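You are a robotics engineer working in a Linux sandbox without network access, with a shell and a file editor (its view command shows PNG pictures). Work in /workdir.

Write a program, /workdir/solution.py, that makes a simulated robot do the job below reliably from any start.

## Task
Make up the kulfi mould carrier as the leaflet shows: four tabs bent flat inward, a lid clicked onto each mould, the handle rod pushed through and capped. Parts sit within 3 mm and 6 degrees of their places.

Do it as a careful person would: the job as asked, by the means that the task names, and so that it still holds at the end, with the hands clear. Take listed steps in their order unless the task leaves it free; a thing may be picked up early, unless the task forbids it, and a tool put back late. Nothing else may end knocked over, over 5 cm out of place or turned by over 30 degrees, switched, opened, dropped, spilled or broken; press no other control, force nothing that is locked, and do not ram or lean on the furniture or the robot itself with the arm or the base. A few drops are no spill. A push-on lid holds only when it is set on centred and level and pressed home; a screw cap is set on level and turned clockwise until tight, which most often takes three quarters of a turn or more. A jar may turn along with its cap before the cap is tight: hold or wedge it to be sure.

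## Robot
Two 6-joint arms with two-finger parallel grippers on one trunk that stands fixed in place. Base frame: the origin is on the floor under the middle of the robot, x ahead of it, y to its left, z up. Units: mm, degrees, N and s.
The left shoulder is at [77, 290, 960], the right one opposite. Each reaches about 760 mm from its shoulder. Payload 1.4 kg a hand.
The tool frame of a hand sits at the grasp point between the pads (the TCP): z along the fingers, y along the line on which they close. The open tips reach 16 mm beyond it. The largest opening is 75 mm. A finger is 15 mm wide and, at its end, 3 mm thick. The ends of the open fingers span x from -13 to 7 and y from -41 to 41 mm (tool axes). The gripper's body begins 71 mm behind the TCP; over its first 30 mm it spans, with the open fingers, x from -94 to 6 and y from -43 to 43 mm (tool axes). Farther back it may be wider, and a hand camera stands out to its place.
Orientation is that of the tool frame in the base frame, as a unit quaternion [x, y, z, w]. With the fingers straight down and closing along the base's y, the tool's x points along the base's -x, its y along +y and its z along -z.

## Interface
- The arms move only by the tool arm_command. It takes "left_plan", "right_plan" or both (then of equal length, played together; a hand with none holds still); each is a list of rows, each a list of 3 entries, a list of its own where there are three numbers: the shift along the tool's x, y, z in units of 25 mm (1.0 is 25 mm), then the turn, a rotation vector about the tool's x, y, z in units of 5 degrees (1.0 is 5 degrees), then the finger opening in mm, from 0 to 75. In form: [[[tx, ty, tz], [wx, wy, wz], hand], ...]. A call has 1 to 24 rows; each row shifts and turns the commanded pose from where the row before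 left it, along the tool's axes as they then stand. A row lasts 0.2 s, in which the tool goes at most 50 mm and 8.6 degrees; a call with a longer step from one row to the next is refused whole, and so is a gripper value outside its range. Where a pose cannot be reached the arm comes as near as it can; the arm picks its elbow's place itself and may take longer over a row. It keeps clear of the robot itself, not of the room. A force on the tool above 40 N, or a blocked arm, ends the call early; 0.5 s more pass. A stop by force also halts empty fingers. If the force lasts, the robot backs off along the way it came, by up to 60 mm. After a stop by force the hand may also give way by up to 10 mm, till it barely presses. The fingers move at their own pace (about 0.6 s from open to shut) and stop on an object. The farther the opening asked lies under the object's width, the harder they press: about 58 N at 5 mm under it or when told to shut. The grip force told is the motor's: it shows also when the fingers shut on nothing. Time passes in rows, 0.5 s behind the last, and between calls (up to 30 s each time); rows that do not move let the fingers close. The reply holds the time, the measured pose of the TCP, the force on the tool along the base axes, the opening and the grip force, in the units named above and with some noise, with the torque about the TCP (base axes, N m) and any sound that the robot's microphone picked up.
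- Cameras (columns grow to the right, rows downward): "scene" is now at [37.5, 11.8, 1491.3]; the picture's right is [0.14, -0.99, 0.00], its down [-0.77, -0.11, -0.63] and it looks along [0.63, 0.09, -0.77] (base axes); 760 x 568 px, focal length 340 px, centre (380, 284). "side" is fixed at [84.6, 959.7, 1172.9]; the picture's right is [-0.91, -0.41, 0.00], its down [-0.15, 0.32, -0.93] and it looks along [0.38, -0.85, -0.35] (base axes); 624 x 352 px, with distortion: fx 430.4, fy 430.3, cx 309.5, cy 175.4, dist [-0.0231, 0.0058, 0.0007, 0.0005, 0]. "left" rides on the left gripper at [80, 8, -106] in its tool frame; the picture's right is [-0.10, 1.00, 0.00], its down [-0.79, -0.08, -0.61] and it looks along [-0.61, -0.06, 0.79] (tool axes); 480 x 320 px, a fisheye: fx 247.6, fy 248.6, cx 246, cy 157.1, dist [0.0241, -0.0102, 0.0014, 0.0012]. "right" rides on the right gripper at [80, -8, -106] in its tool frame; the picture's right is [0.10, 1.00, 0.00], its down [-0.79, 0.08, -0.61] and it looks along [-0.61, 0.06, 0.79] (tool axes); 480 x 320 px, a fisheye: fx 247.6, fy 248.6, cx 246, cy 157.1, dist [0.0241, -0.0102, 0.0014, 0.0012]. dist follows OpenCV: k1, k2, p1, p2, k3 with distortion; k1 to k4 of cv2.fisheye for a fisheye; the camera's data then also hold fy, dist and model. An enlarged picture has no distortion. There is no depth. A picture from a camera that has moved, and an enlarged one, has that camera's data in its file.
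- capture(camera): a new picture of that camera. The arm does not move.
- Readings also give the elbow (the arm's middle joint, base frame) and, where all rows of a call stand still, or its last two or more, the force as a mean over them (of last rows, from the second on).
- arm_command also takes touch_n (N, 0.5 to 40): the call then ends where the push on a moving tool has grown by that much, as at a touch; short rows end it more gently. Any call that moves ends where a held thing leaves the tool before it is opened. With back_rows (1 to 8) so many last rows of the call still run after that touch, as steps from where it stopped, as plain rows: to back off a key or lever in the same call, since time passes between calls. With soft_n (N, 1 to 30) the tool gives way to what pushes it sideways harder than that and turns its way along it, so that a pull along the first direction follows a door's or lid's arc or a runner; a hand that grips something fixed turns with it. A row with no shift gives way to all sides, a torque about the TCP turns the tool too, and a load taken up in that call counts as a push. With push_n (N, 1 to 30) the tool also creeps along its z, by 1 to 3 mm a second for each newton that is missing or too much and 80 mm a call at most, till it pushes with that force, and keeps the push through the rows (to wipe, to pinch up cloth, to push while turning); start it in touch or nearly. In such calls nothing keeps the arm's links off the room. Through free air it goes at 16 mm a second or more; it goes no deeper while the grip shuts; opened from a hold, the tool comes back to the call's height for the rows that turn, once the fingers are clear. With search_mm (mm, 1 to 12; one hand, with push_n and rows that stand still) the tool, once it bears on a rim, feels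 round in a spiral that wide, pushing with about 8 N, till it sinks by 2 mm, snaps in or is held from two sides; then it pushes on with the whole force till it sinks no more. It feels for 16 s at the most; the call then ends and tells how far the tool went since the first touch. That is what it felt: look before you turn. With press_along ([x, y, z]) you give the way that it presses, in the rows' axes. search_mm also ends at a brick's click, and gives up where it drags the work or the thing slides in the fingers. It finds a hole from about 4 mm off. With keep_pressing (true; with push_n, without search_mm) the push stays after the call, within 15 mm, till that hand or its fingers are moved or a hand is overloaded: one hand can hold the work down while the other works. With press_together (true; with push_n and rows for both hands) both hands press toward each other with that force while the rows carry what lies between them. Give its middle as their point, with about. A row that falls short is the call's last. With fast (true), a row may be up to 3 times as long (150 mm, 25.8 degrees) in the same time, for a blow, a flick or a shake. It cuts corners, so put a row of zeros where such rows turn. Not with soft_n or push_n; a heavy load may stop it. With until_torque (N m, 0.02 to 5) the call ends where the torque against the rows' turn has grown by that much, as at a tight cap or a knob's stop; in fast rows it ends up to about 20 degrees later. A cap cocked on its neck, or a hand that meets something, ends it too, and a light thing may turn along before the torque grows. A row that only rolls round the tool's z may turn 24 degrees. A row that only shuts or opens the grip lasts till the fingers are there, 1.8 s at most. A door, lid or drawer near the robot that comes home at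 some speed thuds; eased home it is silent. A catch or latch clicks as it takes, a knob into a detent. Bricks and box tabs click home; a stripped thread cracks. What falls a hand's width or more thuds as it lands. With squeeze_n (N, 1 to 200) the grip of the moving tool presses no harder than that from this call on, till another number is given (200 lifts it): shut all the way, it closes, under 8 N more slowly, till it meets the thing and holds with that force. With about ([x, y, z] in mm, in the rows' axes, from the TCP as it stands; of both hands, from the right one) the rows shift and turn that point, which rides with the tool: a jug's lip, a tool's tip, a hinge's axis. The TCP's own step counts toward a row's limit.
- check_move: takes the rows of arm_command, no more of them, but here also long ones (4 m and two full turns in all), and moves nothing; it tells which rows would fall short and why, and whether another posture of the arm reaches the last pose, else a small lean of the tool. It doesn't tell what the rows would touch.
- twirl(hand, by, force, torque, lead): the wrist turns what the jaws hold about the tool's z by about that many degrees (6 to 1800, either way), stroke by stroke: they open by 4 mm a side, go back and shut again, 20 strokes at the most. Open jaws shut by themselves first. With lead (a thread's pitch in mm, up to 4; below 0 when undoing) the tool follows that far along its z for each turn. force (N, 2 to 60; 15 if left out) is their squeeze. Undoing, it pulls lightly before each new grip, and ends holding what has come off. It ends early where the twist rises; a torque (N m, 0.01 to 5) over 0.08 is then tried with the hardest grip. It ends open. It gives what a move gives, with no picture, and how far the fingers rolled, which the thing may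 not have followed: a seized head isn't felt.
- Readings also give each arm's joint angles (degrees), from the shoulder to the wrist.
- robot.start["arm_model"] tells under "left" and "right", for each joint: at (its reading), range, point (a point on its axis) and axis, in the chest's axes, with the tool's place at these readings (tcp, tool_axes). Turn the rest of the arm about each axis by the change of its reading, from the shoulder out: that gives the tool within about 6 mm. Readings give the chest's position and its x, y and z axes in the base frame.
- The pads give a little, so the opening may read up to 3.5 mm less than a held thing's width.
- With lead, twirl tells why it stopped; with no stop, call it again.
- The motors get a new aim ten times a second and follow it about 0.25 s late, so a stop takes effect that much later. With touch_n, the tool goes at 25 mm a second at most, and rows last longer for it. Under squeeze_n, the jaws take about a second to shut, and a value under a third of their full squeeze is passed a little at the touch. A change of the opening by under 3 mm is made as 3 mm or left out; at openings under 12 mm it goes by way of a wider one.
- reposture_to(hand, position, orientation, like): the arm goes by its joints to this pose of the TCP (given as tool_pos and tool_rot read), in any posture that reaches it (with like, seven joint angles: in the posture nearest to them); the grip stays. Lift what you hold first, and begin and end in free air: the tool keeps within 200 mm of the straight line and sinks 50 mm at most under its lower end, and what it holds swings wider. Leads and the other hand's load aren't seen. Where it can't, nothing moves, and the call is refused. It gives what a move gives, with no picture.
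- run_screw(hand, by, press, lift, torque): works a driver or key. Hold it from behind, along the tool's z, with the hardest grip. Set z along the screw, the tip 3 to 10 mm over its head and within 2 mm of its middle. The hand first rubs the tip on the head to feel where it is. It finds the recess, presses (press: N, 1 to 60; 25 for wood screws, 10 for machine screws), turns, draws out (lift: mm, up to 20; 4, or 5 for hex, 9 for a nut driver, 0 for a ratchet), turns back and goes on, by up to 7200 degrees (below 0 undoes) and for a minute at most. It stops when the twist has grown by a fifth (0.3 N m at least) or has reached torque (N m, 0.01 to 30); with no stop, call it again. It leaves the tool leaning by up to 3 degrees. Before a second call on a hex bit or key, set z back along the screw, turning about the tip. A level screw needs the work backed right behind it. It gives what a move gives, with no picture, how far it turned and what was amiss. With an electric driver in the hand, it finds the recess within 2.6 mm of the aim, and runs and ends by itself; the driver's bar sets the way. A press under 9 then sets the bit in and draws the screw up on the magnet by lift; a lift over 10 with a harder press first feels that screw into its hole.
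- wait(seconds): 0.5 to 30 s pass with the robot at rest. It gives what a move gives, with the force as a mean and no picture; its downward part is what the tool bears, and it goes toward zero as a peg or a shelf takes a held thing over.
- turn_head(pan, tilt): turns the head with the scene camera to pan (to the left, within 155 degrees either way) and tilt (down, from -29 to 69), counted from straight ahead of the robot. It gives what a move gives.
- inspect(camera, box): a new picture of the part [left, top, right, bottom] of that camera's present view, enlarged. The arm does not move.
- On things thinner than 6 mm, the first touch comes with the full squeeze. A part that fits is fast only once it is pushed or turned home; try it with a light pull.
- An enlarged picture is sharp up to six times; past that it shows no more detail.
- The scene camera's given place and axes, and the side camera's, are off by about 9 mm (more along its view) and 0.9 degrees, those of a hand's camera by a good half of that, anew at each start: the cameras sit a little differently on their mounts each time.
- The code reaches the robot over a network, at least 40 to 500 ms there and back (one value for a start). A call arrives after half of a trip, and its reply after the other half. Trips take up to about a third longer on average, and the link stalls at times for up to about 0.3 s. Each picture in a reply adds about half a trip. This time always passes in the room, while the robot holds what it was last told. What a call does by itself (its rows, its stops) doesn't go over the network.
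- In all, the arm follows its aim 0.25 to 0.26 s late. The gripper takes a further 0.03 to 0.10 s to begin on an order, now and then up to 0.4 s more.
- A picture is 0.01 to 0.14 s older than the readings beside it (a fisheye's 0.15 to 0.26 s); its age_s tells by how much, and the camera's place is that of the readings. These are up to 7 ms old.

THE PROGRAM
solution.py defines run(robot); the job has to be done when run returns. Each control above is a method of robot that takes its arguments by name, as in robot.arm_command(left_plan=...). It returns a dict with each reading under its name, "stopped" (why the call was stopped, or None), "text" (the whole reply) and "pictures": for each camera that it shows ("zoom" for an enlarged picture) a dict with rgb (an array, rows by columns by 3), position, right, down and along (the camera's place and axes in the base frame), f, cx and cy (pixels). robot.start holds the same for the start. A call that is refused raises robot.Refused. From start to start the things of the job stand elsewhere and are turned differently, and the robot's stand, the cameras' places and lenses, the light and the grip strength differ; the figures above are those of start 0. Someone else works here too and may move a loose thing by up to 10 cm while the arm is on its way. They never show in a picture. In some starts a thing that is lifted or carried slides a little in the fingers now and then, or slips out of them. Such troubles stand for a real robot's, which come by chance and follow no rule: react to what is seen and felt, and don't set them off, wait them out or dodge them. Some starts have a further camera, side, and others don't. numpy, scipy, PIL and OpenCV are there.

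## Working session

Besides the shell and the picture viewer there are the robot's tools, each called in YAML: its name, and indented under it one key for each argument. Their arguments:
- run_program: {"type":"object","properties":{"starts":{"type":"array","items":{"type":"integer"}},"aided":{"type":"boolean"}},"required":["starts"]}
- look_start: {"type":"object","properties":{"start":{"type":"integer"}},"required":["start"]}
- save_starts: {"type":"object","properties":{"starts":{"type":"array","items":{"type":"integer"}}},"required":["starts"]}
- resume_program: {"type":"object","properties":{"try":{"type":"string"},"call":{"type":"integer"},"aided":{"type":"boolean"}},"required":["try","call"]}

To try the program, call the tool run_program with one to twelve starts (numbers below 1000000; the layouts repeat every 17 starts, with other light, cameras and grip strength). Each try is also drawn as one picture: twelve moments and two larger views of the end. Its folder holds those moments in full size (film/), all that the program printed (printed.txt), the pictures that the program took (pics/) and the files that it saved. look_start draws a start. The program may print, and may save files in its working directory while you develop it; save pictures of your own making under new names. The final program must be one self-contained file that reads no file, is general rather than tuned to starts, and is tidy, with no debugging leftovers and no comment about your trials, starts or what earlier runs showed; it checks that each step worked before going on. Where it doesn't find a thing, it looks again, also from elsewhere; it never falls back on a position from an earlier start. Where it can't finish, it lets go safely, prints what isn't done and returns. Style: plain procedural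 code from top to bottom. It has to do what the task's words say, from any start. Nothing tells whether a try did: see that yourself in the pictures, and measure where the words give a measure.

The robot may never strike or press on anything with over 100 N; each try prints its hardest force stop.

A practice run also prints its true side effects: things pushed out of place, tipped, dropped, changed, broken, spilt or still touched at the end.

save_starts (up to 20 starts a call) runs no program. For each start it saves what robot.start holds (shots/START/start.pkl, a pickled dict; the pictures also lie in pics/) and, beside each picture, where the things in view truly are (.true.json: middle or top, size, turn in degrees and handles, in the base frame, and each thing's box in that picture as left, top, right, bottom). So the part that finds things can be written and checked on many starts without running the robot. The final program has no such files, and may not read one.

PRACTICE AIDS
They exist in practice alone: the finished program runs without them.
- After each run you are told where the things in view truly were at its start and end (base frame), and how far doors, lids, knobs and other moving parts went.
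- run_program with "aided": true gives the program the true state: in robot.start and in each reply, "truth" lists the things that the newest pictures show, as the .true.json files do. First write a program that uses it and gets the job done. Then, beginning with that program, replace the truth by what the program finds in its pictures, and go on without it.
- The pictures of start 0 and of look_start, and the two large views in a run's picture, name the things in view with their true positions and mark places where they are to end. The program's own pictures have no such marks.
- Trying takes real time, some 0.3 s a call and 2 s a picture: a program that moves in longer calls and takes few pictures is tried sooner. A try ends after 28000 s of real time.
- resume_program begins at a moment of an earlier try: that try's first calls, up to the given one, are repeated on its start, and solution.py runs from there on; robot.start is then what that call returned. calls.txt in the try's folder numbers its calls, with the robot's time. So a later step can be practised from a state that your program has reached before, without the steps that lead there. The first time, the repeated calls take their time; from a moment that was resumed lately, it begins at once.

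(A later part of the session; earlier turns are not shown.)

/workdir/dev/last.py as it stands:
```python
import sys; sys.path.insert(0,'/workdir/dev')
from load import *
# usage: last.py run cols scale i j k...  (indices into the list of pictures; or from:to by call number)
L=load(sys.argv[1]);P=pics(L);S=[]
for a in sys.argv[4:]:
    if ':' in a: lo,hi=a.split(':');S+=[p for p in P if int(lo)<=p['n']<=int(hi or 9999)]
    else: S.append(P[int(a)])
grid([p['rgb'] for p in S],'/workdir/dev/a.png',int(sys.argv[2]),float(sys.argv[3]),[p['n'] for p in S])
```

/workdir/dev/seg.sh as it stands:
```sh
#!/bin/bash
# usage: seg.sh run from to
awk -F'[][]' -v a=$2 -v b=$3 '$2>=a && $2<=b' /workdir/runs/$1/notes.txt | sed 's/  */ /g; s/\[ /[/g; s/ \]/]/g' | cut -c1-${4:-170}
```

View /workdir/dev/a.png

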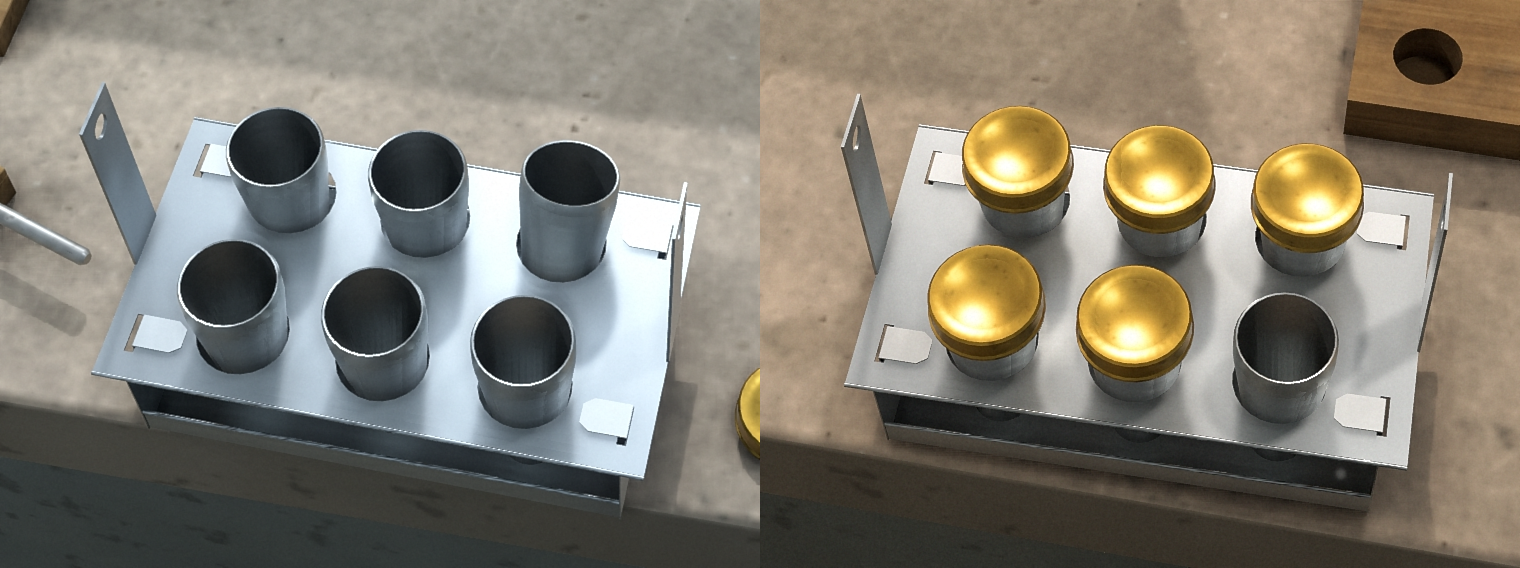

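```bash
cd /workdir; ls runs/033_start57 | head -30; cat runs/033_start57/printed.txt | tail -30 | cut -c1-400; ls runs/033_start57/film; cat dev/arm.py
```

```text
calls.txt
ck_fitplate_183.20_395.3_206.4.pkl
ck_getready_66.50_193.8_206.1.pkl
ck_placepan_144.40_393.8_206.5.pkl
ck_surveyagain_1000.90_188.7_203.2.pkl
ck_surveyagain_1031.80_192.2_203.9.pkl
ck_surveyagain_1062.70_188.9_202.7.pkl
ck_surveyagain_1093.60_188.7_203.0.pkl
ck_surveyagain_1125.70_190.3_201.6.pkl
ck_surveyagain_1156.10_192.5_202.0.pkl
ck_surveyagain_398.20_192.4_207.6.pkl
ck_surveyagain_721.20_190.5_205.3.pkl
ck_surveyagain_752.50_189.1_205.5.pkl
ck_surveyagain_783.40_189.6_205.5.pkl
ck_surveyagain_814.60_191.2_204.6.pkl
ck_surveyagain_845.70_190.1_203.3.pkl
ck_surveyagain_876.60_189.0_203.1.pkl
ck_surveyagain_908.00_189.3_203.7.pkl
ck_surveyagain_938.80_188.9_203.1.pkl
ck_surveyagain_969.40_190.5_202.7.pkl
film
film.png
heads.pkl
log.pkl
looks.pkl
notes.txt
pics
printed.txt
solution.py
Taking stock, because a mould is not on the carrier.
Taking stock, because a mould is missing.
Taking stock, because a mould is missing.
Taking stock, because a mould is missing.
Taking stock, because a mould is missing.
Taking stock, because a mould is missing.
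Taking stock, because a mould is missing.
Taking stock, because a mould is missing.
Taking stock, because a mould is missing.
Taking stock, because a mould is missing.
Taking stock, because a mould is missing.
Taking stock, because a mould is missing.
Taking stock, because a mould is missing.
Taking stock, because a mould is missing.
Taking stock, because a mould is missing.
Taking stock, because no way to bring a mould to the carrier.
Not done: moulds in the holes (5 of 6); lids clicked on (0 of 6); rod through the eyes (0 of 1); cap clicked on (0 of 1).
00_0s.png
01_52s.png
02_95s.png
03_135s.png
04_191s.png
05_270s.png
06_389s.png
07_532s.png
08_736s.png
09_871s.png
10_1021s.png
11_1158s.png


# ---------------------------------------------------------------- where a hand truly is

# An arm's errors: base (6), joint zeros (6), camera mount (6), play of the joints (6).
ERROR_SPREAD = np.r_[12, 12, 2, 0.12, 0.12, 1, 0.6, 0.8, 1.5, 2, 1, 3, 3, 3, 5, 0.3, 0.3, 0.3, 0.04, 0.03, 0.03, 0.05, 0.15, 0.15]
PLAY = 0.13
UNMODELLED = np.diag([0.6, 0.6, 0.6, 0.12, 0.12, 0.12]) ** 2


def new_arm(side, start):
    pose = read_pose(start, side)
    errors = np.zeros(24)
    errors[18] = PLAY
    return {"side": side, "aim": pose, "read": pose, "grip": 75.0, "width": start[side + "_width"], "load": None,
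            "mount": inv(pose) @ camera_pose(start["pictures"][side]), "errors": errors, "spread": np.diag(ERROR_SPREAD ** 2),
            "fix": np.eye(4), "q": joints_for(side, pose), "lag": np.zeros(6), "hang": np.zeros(6),
            "force": np.zeros(3), "hover": None, "calibrated": False, "lens": start["pictures"][side]}


def base_of(arm, errors):
    pivot = frame(None, (400, 0, 850))
    return moved(pivot, errors[:6]) @ inv(pivot)


def modelled_hand(arm, errors):
    return base_of(arm, errors) @ link_frames(arm["side"], arm["q"] + errors[6:12] - errors[18:] * arm["lag"])[-1]


def modelled_camera(arm, errors):
    return modelled_hand(arm, errors) @ moved(arm["mount"], errors[12:18])


def hand_pose(arm):
    return arm["fix"] @ modelled_hand(arm, arm["errors"])


def hand_camera(arm):
    return arm["fix"] @ modelled_camera(arm, arm["errors"])


def hand_body(arm, pose=None):
    return {"kind": "hand", "pose": hand_pose(arm) if pose is None else pose, "blur": 2.5,
            "solids": finger_solids(arm["width"]) + HAND_BODY[:2]}


def carried_thing(arm):
    arm["load"]["pose"] = hand_pose(arm) @ arm["hold"]
    return arm["load"]


def note_joints(arm, q):
    if q is not None:
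        arm["lag"], arm["q"] = np.clip(arm["lag"] + (q - arm["q"]) / PLAY, -1, 1), q


def camera_slopes(arm, errors):
    camera = modelled_camera(arm, errors)
    return camera, np.array([difference(modelled_camera(arm, errors + 0.05 * e), camera) / 0.05 for e in np.eye(24)]).T


def learn(arm, camera, information):
    """Updates the arm's errors with a camera pose that was measured against the parts."""
    noise = np.linalg.inv(information + 1e-4 * np.eye(6)) + UNMODELLED
    errors, P = arm["errors"], arm["spread"]
    for _ in range(2):
        expected, H = camera_slopes(arm, errors)
        gain = P @ H.T @ np.linalg.inv(H @ P @ H.T + noise)
        errors = arm["errors"] + gain @ (difference(camera, expected) + H @ (errors - arm["errors"]))
    arm["errors"], arm["spread"] = errors, P - gain @ H @ P


def fit_mount(arm, views):
    """Finds how the camera sits on the hand from the outline of the open fingers."""
    fingers = [{"kind": "finger", "pose": np.eye(4), "outline": finger_outline(s, arm["width"]),
                "middle": (-8, s * (arm["width"] / 2 + 6), -20)} for s in (-1, 1)]
    shifts = np.array([(x, y, 0.0) for x in range(-14, 15) for y in range(-10, 11)])
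    support = sum(scan(v, arm["mount"], f, shifts, 1.5) for f in fingers for v in views)
    spread = np.diag(ERROR_SPREAD[12:18] ** 2)
    mount, information = adjust(views, shifted(arm["mount"], -shifts[support.argmax()]), 2 * spread,
                                [(f, [1e-3] * 6) for f in fingers], [], [3, 3, 2, 2, 1.5, 1, 1])
    if min(f["match"] for f in fingers) < 0.35:
        return False
    noise = np.linalg.inv(information + 1e-4 * np.eye(6)) + np.diag([0.4, 0.3, 0.6, 0.3, 0.3, 0.3]) ** 2
    gain = spread @ np.linalg.inv(spread + noise)
    arm["errors"][12:18], arm["spread"][12:18, 12:18] = gain @ difference(mount, arm["mount"]), spread - gain @ spread
    return True


def in_sight(view, camera, things):
    out = []
    for t in things:
        C = apply(inv(camera) @ t["pose"], outline(t, camera[:3, 3])[:, :3])
        if (in_picture(view, to_pixels(view, C)) & (C[:, 2] > 15) & (np.linalg.norm(C, axis=1) < 520)).sum() > 8:
            out.append(t)
    return out


def rough_camera(view, camera, marks, blockers, far):
    """The turn and shift of a hand camera, within far, that lay the known parts best over its picture."""
    steps = np.linspace(-far, far, 33)
    shifts = np.array([(x, y, 0.0) for x in steps for y in steps])
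    best = (-np.inf, camera)
    for roll in np.linspace(-far / 6, far / 6, 9 if far > 20 else 3):
        tried = moved(camera, np.r_[0, 0, 0, 0, 0, roll])
        support = sum(scan(view, tried, t, shifts, far / 8, blockers) * min(len(visible_outline(t, tried[:3, 3], blockers)), 120) for t in marks)
        if support.max() > best[0]:
            best = (support.max(), shifted(tried, -shifts[support.argmax()]))
    return best[1]


def match_of(things):
    return sum(t["match"] * t["seen"] for t in things) / max(sum(t["seen"] for t in things), 1)


def fit_camera(arm, views, things, focus, far, reaches):
    """One try to fit a hand's camera, on copies of the things. Returns the camera, its information, the marks and the focus."""
    expected, H = camera_slopes(arm, arm["errors"])
    spread = H @ arm["spread"] @ H.T + UNMODELLED * (3 if far else 1)
    others = [dict(t) for t in in_sight(views[0], expected, things) if all(t is not f for f, _ in focus)]
    marks = [t for t in others if t["kind"] not in ("leaflet", "beam", "bottle") and "seat" not in t]
    focus = [(dict(t), s) for t, s in focus]
    blockers = others + [t for t, _ in focus] + ([carried_thing(arm)] if arm["load"] else []) + [hand_body(arm)]
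    start = rough_camera(views[0], expected, marks + [t for t, _ in focus], blockers[-1:], far) if far and (marks or focus) else expected
    blockers[-1]["pose"] = start @ inv(expected) @ blockers[-1]["pose"]
    loose = [(t, np.array([0.5, 0.5, 0.4, 0.15, 0.15, 0.15]) * (3 if lying(t) else t.get("doubt", 1))) for t in marks]
    return (*adjust(views, start, spread, loose + focus, blockers, reaches), marks, [t for t, _ in focus])


def place_hand(arm, views, things, focus=()):
    """Fits the hand's camera to the known parts, and the things of focus, (thing, spreads), to the pictures."""
    arm["read"], arm["fix"] = camera_pose(views[0]) @ inv(arm["mount"]), np.eye(4)
    note_joints(arm, joints_for(arm["side"], arm["read"]))
    H = camera_slopes(arm, arm["errors"])[1]
    spread = H @ arm["spread"] @ H.T
    fine = [4, 3, 2, 1.5, 1]
    tries = [(0, fine), (0, [8, 6, 5] + fine), (12, [5] + fine)]
    if np.sqrt(np.trace(spread[:3, :3])) + 4 * np.sqrt(np.trace(spread[3:, 3:])) > 5:
        tries = [(48, [10, 10, 7, 5] + fine)] + tries
    best = (-1, None)
    for far, reaches in tries:
        fit = fit_camera(arm, views, things, focus, far, reaches)
        score = (match_of(fit[2] + fit[3]) + match_of(fit[3] or fit[2])) / 2
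        if score > best[0] + 0.04:
            best = (score, fit)
        if best[0] > 0.8:
            break
    camera, information, marks, found = best[1]
    for (thing, _), copy in zip(focus, found):
        thing.update(copy)
    seen = sum(t["seen"] for t in marks)
    if match_of(marks) > 0.55 and seen > 60:
        learn(arm, camera, information)
    arm["fix"] = camera @ inv(modelled_camera(arm, arm["errors"]))
    return match_of(marks), seen


HOLD_SPREADS = {"lid": [2, 0.3, 1.5, 0.6, 2.5, 1], "mould": [2, 0.3, 2, 0.4, 3, 1], "cap": [2, 0.3, 1.5, 0.6, 4, 1],
                "plate": [1, 2, 3, 2, 2, 1], "pan": [1, 2, 3, 2, 2, 1], "rod": [2, 0.3, 3, 0.4, 3, 1]}


def fit_hold(arm, views, hold, reaches):
    kind, mount = arm["load"]["kind"], moved(arm["mount"], arm["errors"][12:18])
    thing = {"kind": kind, "pose": hold}
    if kind == "mould":
        body = silhouette(PROFILES[kind], apply(inv(hold), mount[:3, 3]), 32, PLAIN)
        thing["outline"] = np.vstack([MOUTH, body[body[:, 2] < 74]])
    adjust(views, mount, STILL, [(thing, HOLD_SPREADS[kind])], [thing, dict(hand_body(arm, np.eye(4)), blur=1.2)], reaches)
    return thing


def fit_load(arm, views):
    """Measures how the carried thing sits in the fingers, where it may have slid or turned. Returns how well it matches."""
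    best = fit_hold(arm, views, arm["hold"], [5, 4, 3, 2, 1.5, 1, 1])
    if best["match"] < 0.8:
        down = unit(-hand_pose(arm)[2, :3] * [1, 0, 1])
        angles = (0,) if arm["load"]["kind"] == "rod" else (0, -9, 9)
        holds = [swung(shifted(arm["hold"], slide * down), (0, 0, 6), (0, angle, 0)) for slide in (0, 4, 8, 12, 16) for angle in angles]
        other = max((fit_hold(arm, views, hold, [3, 3, 2, 1.5, 1]) for hold in holds), key=lambda t: t["match"])
        best = fit_hold(arm, views, other["pose"], [2, 1.5, 1, 1]) if other["match"] > best["match"] + 0.08 else best
    if best["match"] > 0.45:
        arm["hold"] = best["pose"]
    return best["match"]
```

```bash
cd /workdir; cat dev/steps.py
```

```text
# ---------------------------------------------------------------- looking

COUNTS = {"pan": 1, "plate": 1, "mould": 6, "lid": 6, "rod": 1, "cap": 1}


def all_of(w, kind):
    return [t for t in w["things"] if t["kind"] == kind]


def one(w, kind):
    return next(iter(all_of(w, kind)), None)


def loose(w, *kinds):
    return [t for t in w["things"] if t["kind"] in kinds and "seat" not in t]


def carrier_built(w):
    return bool(all_of(w, "tab"))


def drop(w, thing):
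    w["things"] = [t for t in w["things"] if t is not thing]


def pixel_box(view, camera, points, least):
    uv = to_pixels(view, apply(inv(camera), points))
    middle, half = (uv.min(0) + uv.max(0)) / 2, np.maximum((uv.max(0) - uv.min(0)) / 2, least)
    size = np.array(view["rgb"].shape[1::-1]) - 1
    middle = np.clip(middle, np.minimum(half, size / 2), np.maximum(size - half, size / 2))
    return [int(v) for v in np.r_[np.maximum(middle - half, 0), np.minimum(middle + half, size)]]


def cloud(points, radius):
    return (np.array(points)[:, None] + radius * np.vstack([np.eye(3), -np.eye(3)])).reshape(-1, 3)


def head_zoom(w, points):
    return make_view(w["robot"].inspect(camera="scene", box=pixel_box(w["wide"], w["head"], points, 45))["pictures"]["zoom"])


def head_tiles(w):
    return [head_zoom(w, [(x, y, z) for x, z in ((310, TABLE), (740, TABLE + 90)) for y in span])
            for span in ((-470, -20), (-110, 340), (280, 730))]


def hand_zoom(w, arm, box_):
    return make_view(w["robot"].inspect(camera=arm["side"], box=box_)["pictures"]["zoom"])


def hand_view(w, arm):
    return make_view(w["robot"].capture(camera=arm["side"])["pictures"][arm["side"]])


def look(w, arm, focus=()):
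    view = hand_view(w, arm)
    if arm["load"]:
        arm["load"]["in sight"] = fit_load(arm, [view]) > 0.4 or HANDLING[arm["load"]["kind"]][0] > 5
        if not still_held(arm):
            raise Trouble("the %s has slipped out of the fingers" % arm["load"]["kind"])
    place_hand(arm, [view], w["things"], focus)
    return view


def arm_body(arm):
    balls = link_balls(arm["side"], arm["q"])
    cube = np.array([(x, y, z) for x in (-1, 1) for y in (-1, 1) for z in (-1, 1)]) * 36.0
    links = [convex(np.vstack([a[:3] + cube, b[:3] + cube])) for a, b in ((balls[0], balls[3]), (balls[3], balls[7]), (balls[7], balls[11]))]
    return [{"kind": "arm", "pose": np.eye(4), "solids": links, "blur": 4.0},
            dict(hand_body(arm), solids=finger_solids(arm["width"]) + HAND_BODY)]


def in_the_way(w):
    """The arms and what they carry, which hide things from the head."""
    return [part for arm in w["arms"].values() for part in arm_body(arm) + ([carried_thing(arm)] if arm["load"] else [])]


def head_look(w, focus, far=0):
    """Fits the things of focus, (thing, spreads), to an enlarged picture from the head; they may have slid by far."""
    blockers = w["things"] + in_the_way(w)
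    points = np.vstack([apply(t["pose"], SKINS[t["kind"]][:, :3]) for t, _ in focus])
    view = head_zoom(w, cloud(points, 14 + far))
    for thing, _ in focus if far else ():
        slide(view, w["head"], thing, far * np.eye(3)[:2], [b for b in blockers if b is not thing])
    adjust([view], w["head"], STILL, focus, blockers, (6, 4, 3, 2, 1.5, 1, 1))
    return view


def park_both(w):
    for arm in w["arms"].values():
        park(w, arm)


def heading(pose, axis=0):
    return np.degrees(np.arctan2(pose[1, axis], pose[0, axis]))


def around(pose, far):
    return [(c - far, c + far) for c in pose[:2, 3]]


def missing(w, kind):
    return COUNTS[kind] - len(all_of(w, kind)) - sum(arm["load"] is not None and arm["load"]["kind"] == kind for arm in w["arms"].values())


def add_found(w, views, camera, area, blockers):
    """Searches pictures for the small parts that are not accounted for."""
    for kind in ("mould", "lid", "rod", "cap"):
        count, known = missing(w, kind), all_of(w, kind)
        if count > 0 and kind == "rod":
            found = [t for t in [find_rod(views, camera, area, w["things"] + blockers)] if t]
        else:
            found = find_round(views, camera, kind, area, w["things"] + blockers, 6) if count > 0 else []
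        w["things"] += [t for t in found if all(np.linalg.norm((t["pose"] - k["pose"])[:2, 3]) > 25 for k in known)][:count]


def settle_in_block(w):
    """Moulds that the head saw over a hole of the block stand in that hole, on its floor."""
    for mould, block in [(m, b) for m in loose(w, "mould") for b in all_of(w, "block")]:
        mouth = apply(mould["pose"], (0, 0, MOULD_HEIGHT))
        mouth += (w["head"][:3, 3] - mouth) * (TABLE + 6 - mould["pose"][2, 3]) / (w["head"][2, 3] - mouth[2])
        if (abs(apply(inv(block["pose"]), mouth)[:2]) < (85, 55)).all():
            mould["pose"] = upright(*mouth[:2], TABLE + 6)


def first_survey(w):
    park_both(w)
    w["robot"].turn_head(pan=10, tilt=55)
    w["wide"] = make_view(w["robot"].capture(camera="scene")["pictures"]["scene"])
    w["head"] = camera_pose(w["wide"])
    views = head_tiles(w)
    areas = {"pan": ((360, 690), (-150, 450)), "block": ((430, 720), (-380, 150)), "plate": ((380, 690), (180, 740))}
    things = [t for t in (find_large(views, w["head"], kind, area, [], True) for kind, area in areas.items()) if t]
    w["head"] = level_camera(views, w["head"], things)
    for kind, area in (("leaflet", ((500, 780), (0, 520))), ("beam", ((360, 660), (-680, -200)))):
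        things += [t for t in [find_large([w["wide"]], w["head"], kind, area, things)] if t]
    bottles = candidates([w["wide"]], w["head"], "bottle", [upright(0, 0)], ((330, 700), (500, 950)), 6, 1, 30)
    w["things"] = things + [t for t in bottles if t["support"] > 0.3]
    add_found(w, views, w["head"], WORK_AREA, [])
    settle_in_block(w)
    for kind, under, axis in (("plate", "cover", 0), ("rod", "cradle", 2)):
        w["things"] += [{"kind": under, "pose": upright(*t["pose"][:2, 3], TABLE, heading(t["pose"], axis))} for t in all_of(w, kind)]
    w["front"] = min(t["pose"][0, 3] for t in w["things"] if t["kind"] in ("lid", "cap", "mould", "rod"))


def calibrate(w, arm):
    """Shows the hand's camera the parts from a few postures, to learn the arm's errors."""
    s = SIDES[arm["side"]]
    stops = {"left": [(0, 5, 0, (420, 330, 965)), (-25, 10, 50, (430, 150, 955)), (-20, 30, -50, (450, 220, 965))],
             "right": [(0, 5, 0, (400, -200, 965)), (30, 10, -45, (410, -50, 955)), (35, 30, 45, (440, 0, 965))]}[arm["side"]]
    views, fingers = [], []
    for azimuth, tilt, roll, place in stops:
        travel(w, arm, frame(hand_axes(azimuth, tilt, roll), place), 75)
        views.append((hand_view(w, arm), arm["q"], arm["lag"]))
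        fingers += [views[-1][0]] + ([hand_zoom(w, arm, [150, 90, 340, 250])] if len(views) == 1 else [])
    while not fit_mount(arm, fingers) and len(fingers) < 6:
        fingers.append(hand_zoom(w, arm, [150, 90, 340, 250]))
    for view, q, lag in views:
        arm["q"], arm["lag"] = q, lag
        place_hand(arm, [view], w["things"])
    arm["calibrated"] = True


def new_world(robot):
    return {"robot": robot, "things": [], "heard": "", "blind": 0, "arms": {side: new_arm(side, robot.start) for side in SIDES}}


# ---------------------------------------------------------------- taking and setting down

# For each kind: its width in the fingers, the opening to come with, the opening to let go with, the height to hover at.
HANDLING = {"lid": (45, 60, 52, 45), "mould": (40, 56, 48, 45), "cap": (20, 36, 30, 45), "rod": (20, 34, 30, 50),
            "plate": (1.5, 22, 16, 55), "pan": (1.5, 22, 16, 55)}


WEIGHTS = {"pan": 2.5, "plate": 1.5}
POOR = -15.0


def tip_grasp(azimuth, tilt, point, depth):
    """A hand whose finger ends reach depth below point, which lies between their faces."""
    R, a = hand_axes(azimuth, tilt), np.radians(tilt)
    along = min(16 - (depth - 6 * np.sin(a)) / np.cos(a), 12.0)
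    return frame(R, np.array(point) - along * R[:, 2])


def grasps(kind, fine=False):
    """Hand poses in a part's frame, each with a cost, and the turns about its z axis that leave the part the same."""
    spins = range(0, 360, 4 if fine else 12)
    if kind == "lid":
        return [(tip_grasp(0, t, (0, 0, 8), 6.5), t / 12) for t in (range(24, 53, 2) if fine else (10, 20, 30, 38, 45, 50))], spins
    if kind == "cap":
        return [(tip_grasp(0, t, (0, 0, 11), 7), t / 12) for t in (range(24, 53, 2) if fine else (0, 10, 20, 30, 40, 48))], spins
    if kind == "mould":
        tilts = range(34, 71, 3) if fine else (10, 20, 30, 40, 48, 55, 61)
        return [(frame(hand_axes(0, t), (0, 0, 80)) @ frame(None, (0, 0, -4 - t / 15)), t / 12) for t in tilts], spins
    if kind == "rod":
        axes = [(turn([0, 90 + t, 0]) @ turn([0, 0, 180]), t) for t in (0, 12, 24)]
        return [(frame(R, (7, 0, -7 * np.tan(np.radians(t))) - R @ (6, 0, 16)), t / 12) for R, t in axes], range(0, 360, 8)
    point = (EAR, 0, 72) if kind == "plate" else (100, 0, 42)
    return [(frame(hand_axes(a, t), point), abs(t - 15) / 12) for a in (-90, 90) for t in (0, 15, 25, 35, 45)], (0, 180)


def spun(T, angle):
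    return T @ frame(turn([0, 0, angle]))


def strain_of(arm, poses):
    """What the arm's posture at poses costs, in mm of room."""
    q = [joints_to(arm, T, 2.0) for T in poses]
    if any(x is None for x in q):
        return np.inf
    return max(0, 45 - min(x[2] for x in q)) / 8 + abs(q[0][4] - 90) / 25 + abs(q[0][5]) / 40


def merit(arm, field, poses, points, beat=POOR):
    """How well hand poses suit the arm: their room in mm, up to 9, less the strain. POOR if they don't beat beat."""
    strain, room = strain_of(arm, poses), 9.0
    for T in poses:
        if min(room, 4 * room - 9) - strain <= beat:
            break
        room = hand_room(arm, field, T, points, room)
    score = min(room, 4 * room - 9) - strain
    return score if score > beat and room > 0 else POOR


def above(T, heights, back=UP):
    return [shifted(T, h * back) for h in heights]


def best_spin(arm, field, poses, G, spins, width, heights, beat=POOR, back=UP):
    """The best of poses, turned about their z axes, to reach with the grasp G: (merit, pose)."""
    turned = [spun(P, a) for P in poses for a in spins]
    strains = [strain_of(arm, above(P @ G, heights[::len(heights) - 1], back)) for P in turned]
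    best, points = (POOR, None), hand_skin(width)
    for k in np.argsort(strains):
        if 9 - strains[k] <= max(best[0], beat):
            break
        score = merit(arm, field, above(turned[k] @ G, heights, back), points, max(best[0], beat))
        if score > best[0]:
            best = (score, turned[k])
    return best


def plan_carry(w, arm, thing, goals, under=(), back=UP):
    """The best way for an arm to take a thing and bring it to one of goals, coming from the side of back."""
    _, come, leave, hover = HANDLING[thing["kind"]]
    options, spins = grasps(thing["kind"], thing.get("awkward", False))
    arm["fix"] = np.eye(4)
    here, there = solids_of(w["things"], [thing]), solids_of(w["things"], [thing, *under])
    heights = {"mould": (0, 20, 45, 70), "rod": (12, 90, 180, 275)}.get(thing["kind"], (0, 15, hover))
    best = {"merit": POOR}
    for G, cost in options if reach_of(arm, thing["pose"]) < 760 else ():
        if 9 - cost > best["merit"]:
            take, pose = best_spin(arm, here, [thing["pose"]], G, spins, come, (0, 15, hover), best["merit"] + cost)
            put, goal = best_spin(arm, there, goals, G, spins, leave + 2, heights, best["merit"] + cost, back) if goals and take > POOR else (take, None)
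            score = min(take, put) + 0.1 * (take + put - 18) - cost
            if score > best["merit"]:
                best = {"merit": score, "arm": arm, "thing": thing, "pose": pose, "grasp": G, "goal": goal}
    return best


def best_plan(plans):
    return max(plans, key=lambda p: p["merit"], default={"merit": POOR})


def fit_despite_glare(w, arm, view, thing, pose):
    """Fits a round thing again from pose by edges of any colour, since glare can bleach its rim."""
    camera, blockers = hand_camera(arm), [t for t in w["things"] if t is not thing] + [hand_body(arm)]
    plain = dict(thing, pose=pose)
    plain["outline"] = outline(plain, camera[:3, 3]) * (np.arange(9) < 6)
    adjust([view], camera, STILL, [(plain, STANDING)], blockers, (4, 3, 2, 1.5, 1))
    log("glare %.2f" % plain["match"], (plain["pose"] - pose)[:3, 3])
    if plain["match"] > max(thing["match"] + 0.15, 0.6) and gap(plain["pose"], pose)[0] < 6:
        thing["pose"], thing["match"] = plain["pose"], plain["match"]


def hover_over(w, arm, thing, T, width):
    """Brings a hand to T, and finds the thing under it with its camera. After two vain tries the head's view of it has to do."""
    park(w, other_arm(w, arm))
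    travel(w, arm, T, width)
    pose = thing["pose"]
    view = look(w, arm, [(thing, SPREADS.get(thing["kind"], STANDING))])
    if thing["match"] < 0.75 and thing["kind"] in ("lid", "cap"):
        fit_despite_glare(w, arm, view, thing, pose)
    if thing["match"] < 0.5 and thing["seen"] > 8:
        thing["pose"], thing["unseen"] = pose, thing.get("unseen", 0) + 1
        if thing["unseen"] < 3:
            raise Trouble("the %s is not where it was" % thing["kind"])


def take(w, plan):
    """Looks at a thing from above it, grips it and lifts it a little."""
    arm, thing, G = plan["arm"], plan["thing"], plan["grasp"]
    size, come, _, hover = HANDLING[thing["kind"]]
    thing["pose"] = plan["pose"]
    hover_over(w, arm, thing, shifted(thing["pose"] @ G, hover * UP), come)
    T = thing["pose"] @ G
    arrive(w, arm, shifted(T, 22 * UP), 1.5, 4.0)
    arrive(w, arm, T, 1.0, 1.0, 6.0)
    grip(w, arm, 0)
    if abs(arm["width"] - size + 1) > 3.5:
        grip(w, arm, come)
        raise Trouble("the fingers missed the %s" % thing["kind"])
    hold = inv(hand_pose(arm)) @ thing["pose"]
    hold = swung(hold, (0, 0, 8), np.degrees(np.cross(hold[:3, :3] @ G[:3, 1], (0, 1, 0))))
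    hold[1, 3] = inv(G)[1, 3]
    drop(w, thing)
    arm["load"], arm["hold"], thing["home"], thing["in sight"] = thing, hold, thing["pose"], True
    glide(w, arm, shifted(hand_pose(arm), (hover - 5) * UP))


def hand_for(arm, pose):
    return pose @ inv(arm["hold"])


def let_go(w, arm, pose, back=UP):
    """Opens the fingers on a thing that has come to rest at pose, and draws back clear of it."""
    thing = arm["load"]
    thing.update(pose=pose, doubt=6, awkward=False, unseen=0)
    arm["load"] = None
    w["things"].append(thing)
    relax(w, arm)
    grip(w, arm, HANDLING[thing["kind"]][2])
    arm["hover"] = None
    glide(w, arm, shifted(hand_pose(arm), HANDLING[thing["kind"]][3] * back))


def set_down(w, arm, goal):
    """Stands the carried thing on the table."""
    travel(w, arm, shifted(hand_for(arm, goal), 40 * UP))
    look(w, arm)
    T = hand_for(arm, goal)
    arrive(w, arm, shifted(T, 7 * UP), 2.0, 2.5)
    bear(w, arm, [wound_up(arm, shifted(T, -3 * UP), -WEIGHTS.get(arm["load"]["kind"], 0) * UP)], 4)
    log("set down", difference(hand_pose(arm), T))
    let_go(w, arm, shifted(goal, (hand_pose(arm) - T)[:3, 3] * [1, 1, 0]))
```

```bash
cd /workdir/dev; ./seg.sh 033_start57 199 374 200 | grep -E "TAKE|load|down|caught|plate|TEXT"; python last.py 033_start57 3 1.0 290:374
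```

```text
[199] head | plate 0.92/311 [-0.04 -0.02 0.03 -0. 0. 0.01]
[200] TAKE left mould [519. 46. 760.] tilt 20 merit 6.2 [422. 220. 763.]
[214] load mould 0.90 [-0.41 -0.01 -0.45 -0.26 -0.65 -0.03]
[214] look l 0.93/194 [-0.39 -0.16 -0.16 0.01 0.16 -0.06] | plate 0.85/233 [0.37 0.85 -0.06 -0. -0.01 -0.02]
[221] mould down [-0.74 0.29 -0.71 0.15 0.16 0.26]
[224] TAKE right mould [643. -270. 760.] tilt 40 merit 5.3 [356. 221. 763.]
[239] load mould 0.88 [-0.66 -0.37 0.45 -0.5 0.22 0.01]
[239] look r 0.65/51 [-1.66 -5.97 -2.65 -0.07 0.1 -1.61] | plate 0.77/66 [-3.6 -2.6 0.09 0.01 0. -1.66]
[250] mould down [-0.12 0.48 1.3 0.32 -0.11 0.2]
[253] TAKE right mould [386. -280. 760.] tilt 40 merit 4.7 [419. 160. 763.]
[265] load mould 0.92 [1.82 -0.03 1.14 -0.44 -0.1 -0.01]
[265] look r 0.80/49 [0.9 -1.2 -2.84 -0.53 0.03 -0.17] | plate 0.87/97 [4.35 3.86 0.14 0.01 -0. 1.04]
[273] mould down [-0.25 1.17 3.04 0.15 -0.19 0.17]
[276] TAKE right mould [683. -211. 760.] tilt 40 merit 4.8 [357. 165. 763.]
[288] load mould 0.87 [1.31 -0.15 4.3 -0.26 -0. 0.]
[288] look r 0.47/36 [0.18 -0. -1.63 -0.25 -0.08 0.02] | plate 0.87/68 [-1.78 1.6 0.13 0.03 0. 0.35]
[298] mould down [0.07 1.25 1. 0.25 -0.14 0.14]
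[301] TAKE left mould [693. -51. 760.] tilt 61 merit -0.3 [421. 108. 763.]
[313] load mould 0.61 [12.93 0.4 3.02 -0.49 -16.3 -0.31]
[313] look l 0.82/226 [0.06 0.23 -0.38 0.04 0.08 -0.07] | plate 0.72/40 [-0.74 -3.09 -0.05 0.01 -0. 0.49]
[318] mould caught [5.45 -3.5 44.27 -1.06 -1.45 0.08]
[320] load mould 0.65 [-2.57 0.09 0.73 -0.23 0.46 0.01]
[320] look l 0.89/306 [0.35 0.49 -0.74 0.03 0.08 -0.01] | plate 0.79/57 [0.35 -0.5 0.03 -0. -0. -0.09]
[327] mould caught [4.39 -2.52 40.58 -0.75 -1.03 0.22]
[329] load mould 0.71 [-1.6 0.05 0.02 -0.1 0.52 0.01]
[329] look l 0.86/293 [0.63 0.12 -0.08 0. -0.01 -0.02] | plate 0.73/56 [-4.29 -0.2 0.05 -0. -0. -0.56]
[339] mould down [0.03 0.99 0.72 0.06 -0.07 -0.06]
[342] TAKE right mould [679. -150. 760.] tilt 40 merit 3.7 [350. 105. 763.]
[358] load mould 0.79 [0.04 -0.22 -0.18 -0.22 -0.11 -0.]
[358] look r 0.81/252 [0.95 -2.3 -2.12 -0.69 0.01 -0.05] | plate 0.91/151 [0.21 2.17 0.13 0.01 0. -1.31]
[368] mould down [1.19 -0.27 0.15 0.1 -0.33 -0.25]
[374] head | plate 0.89/228 [0.73 -1.6 -0.15 0.01 0.02 0.15]
```

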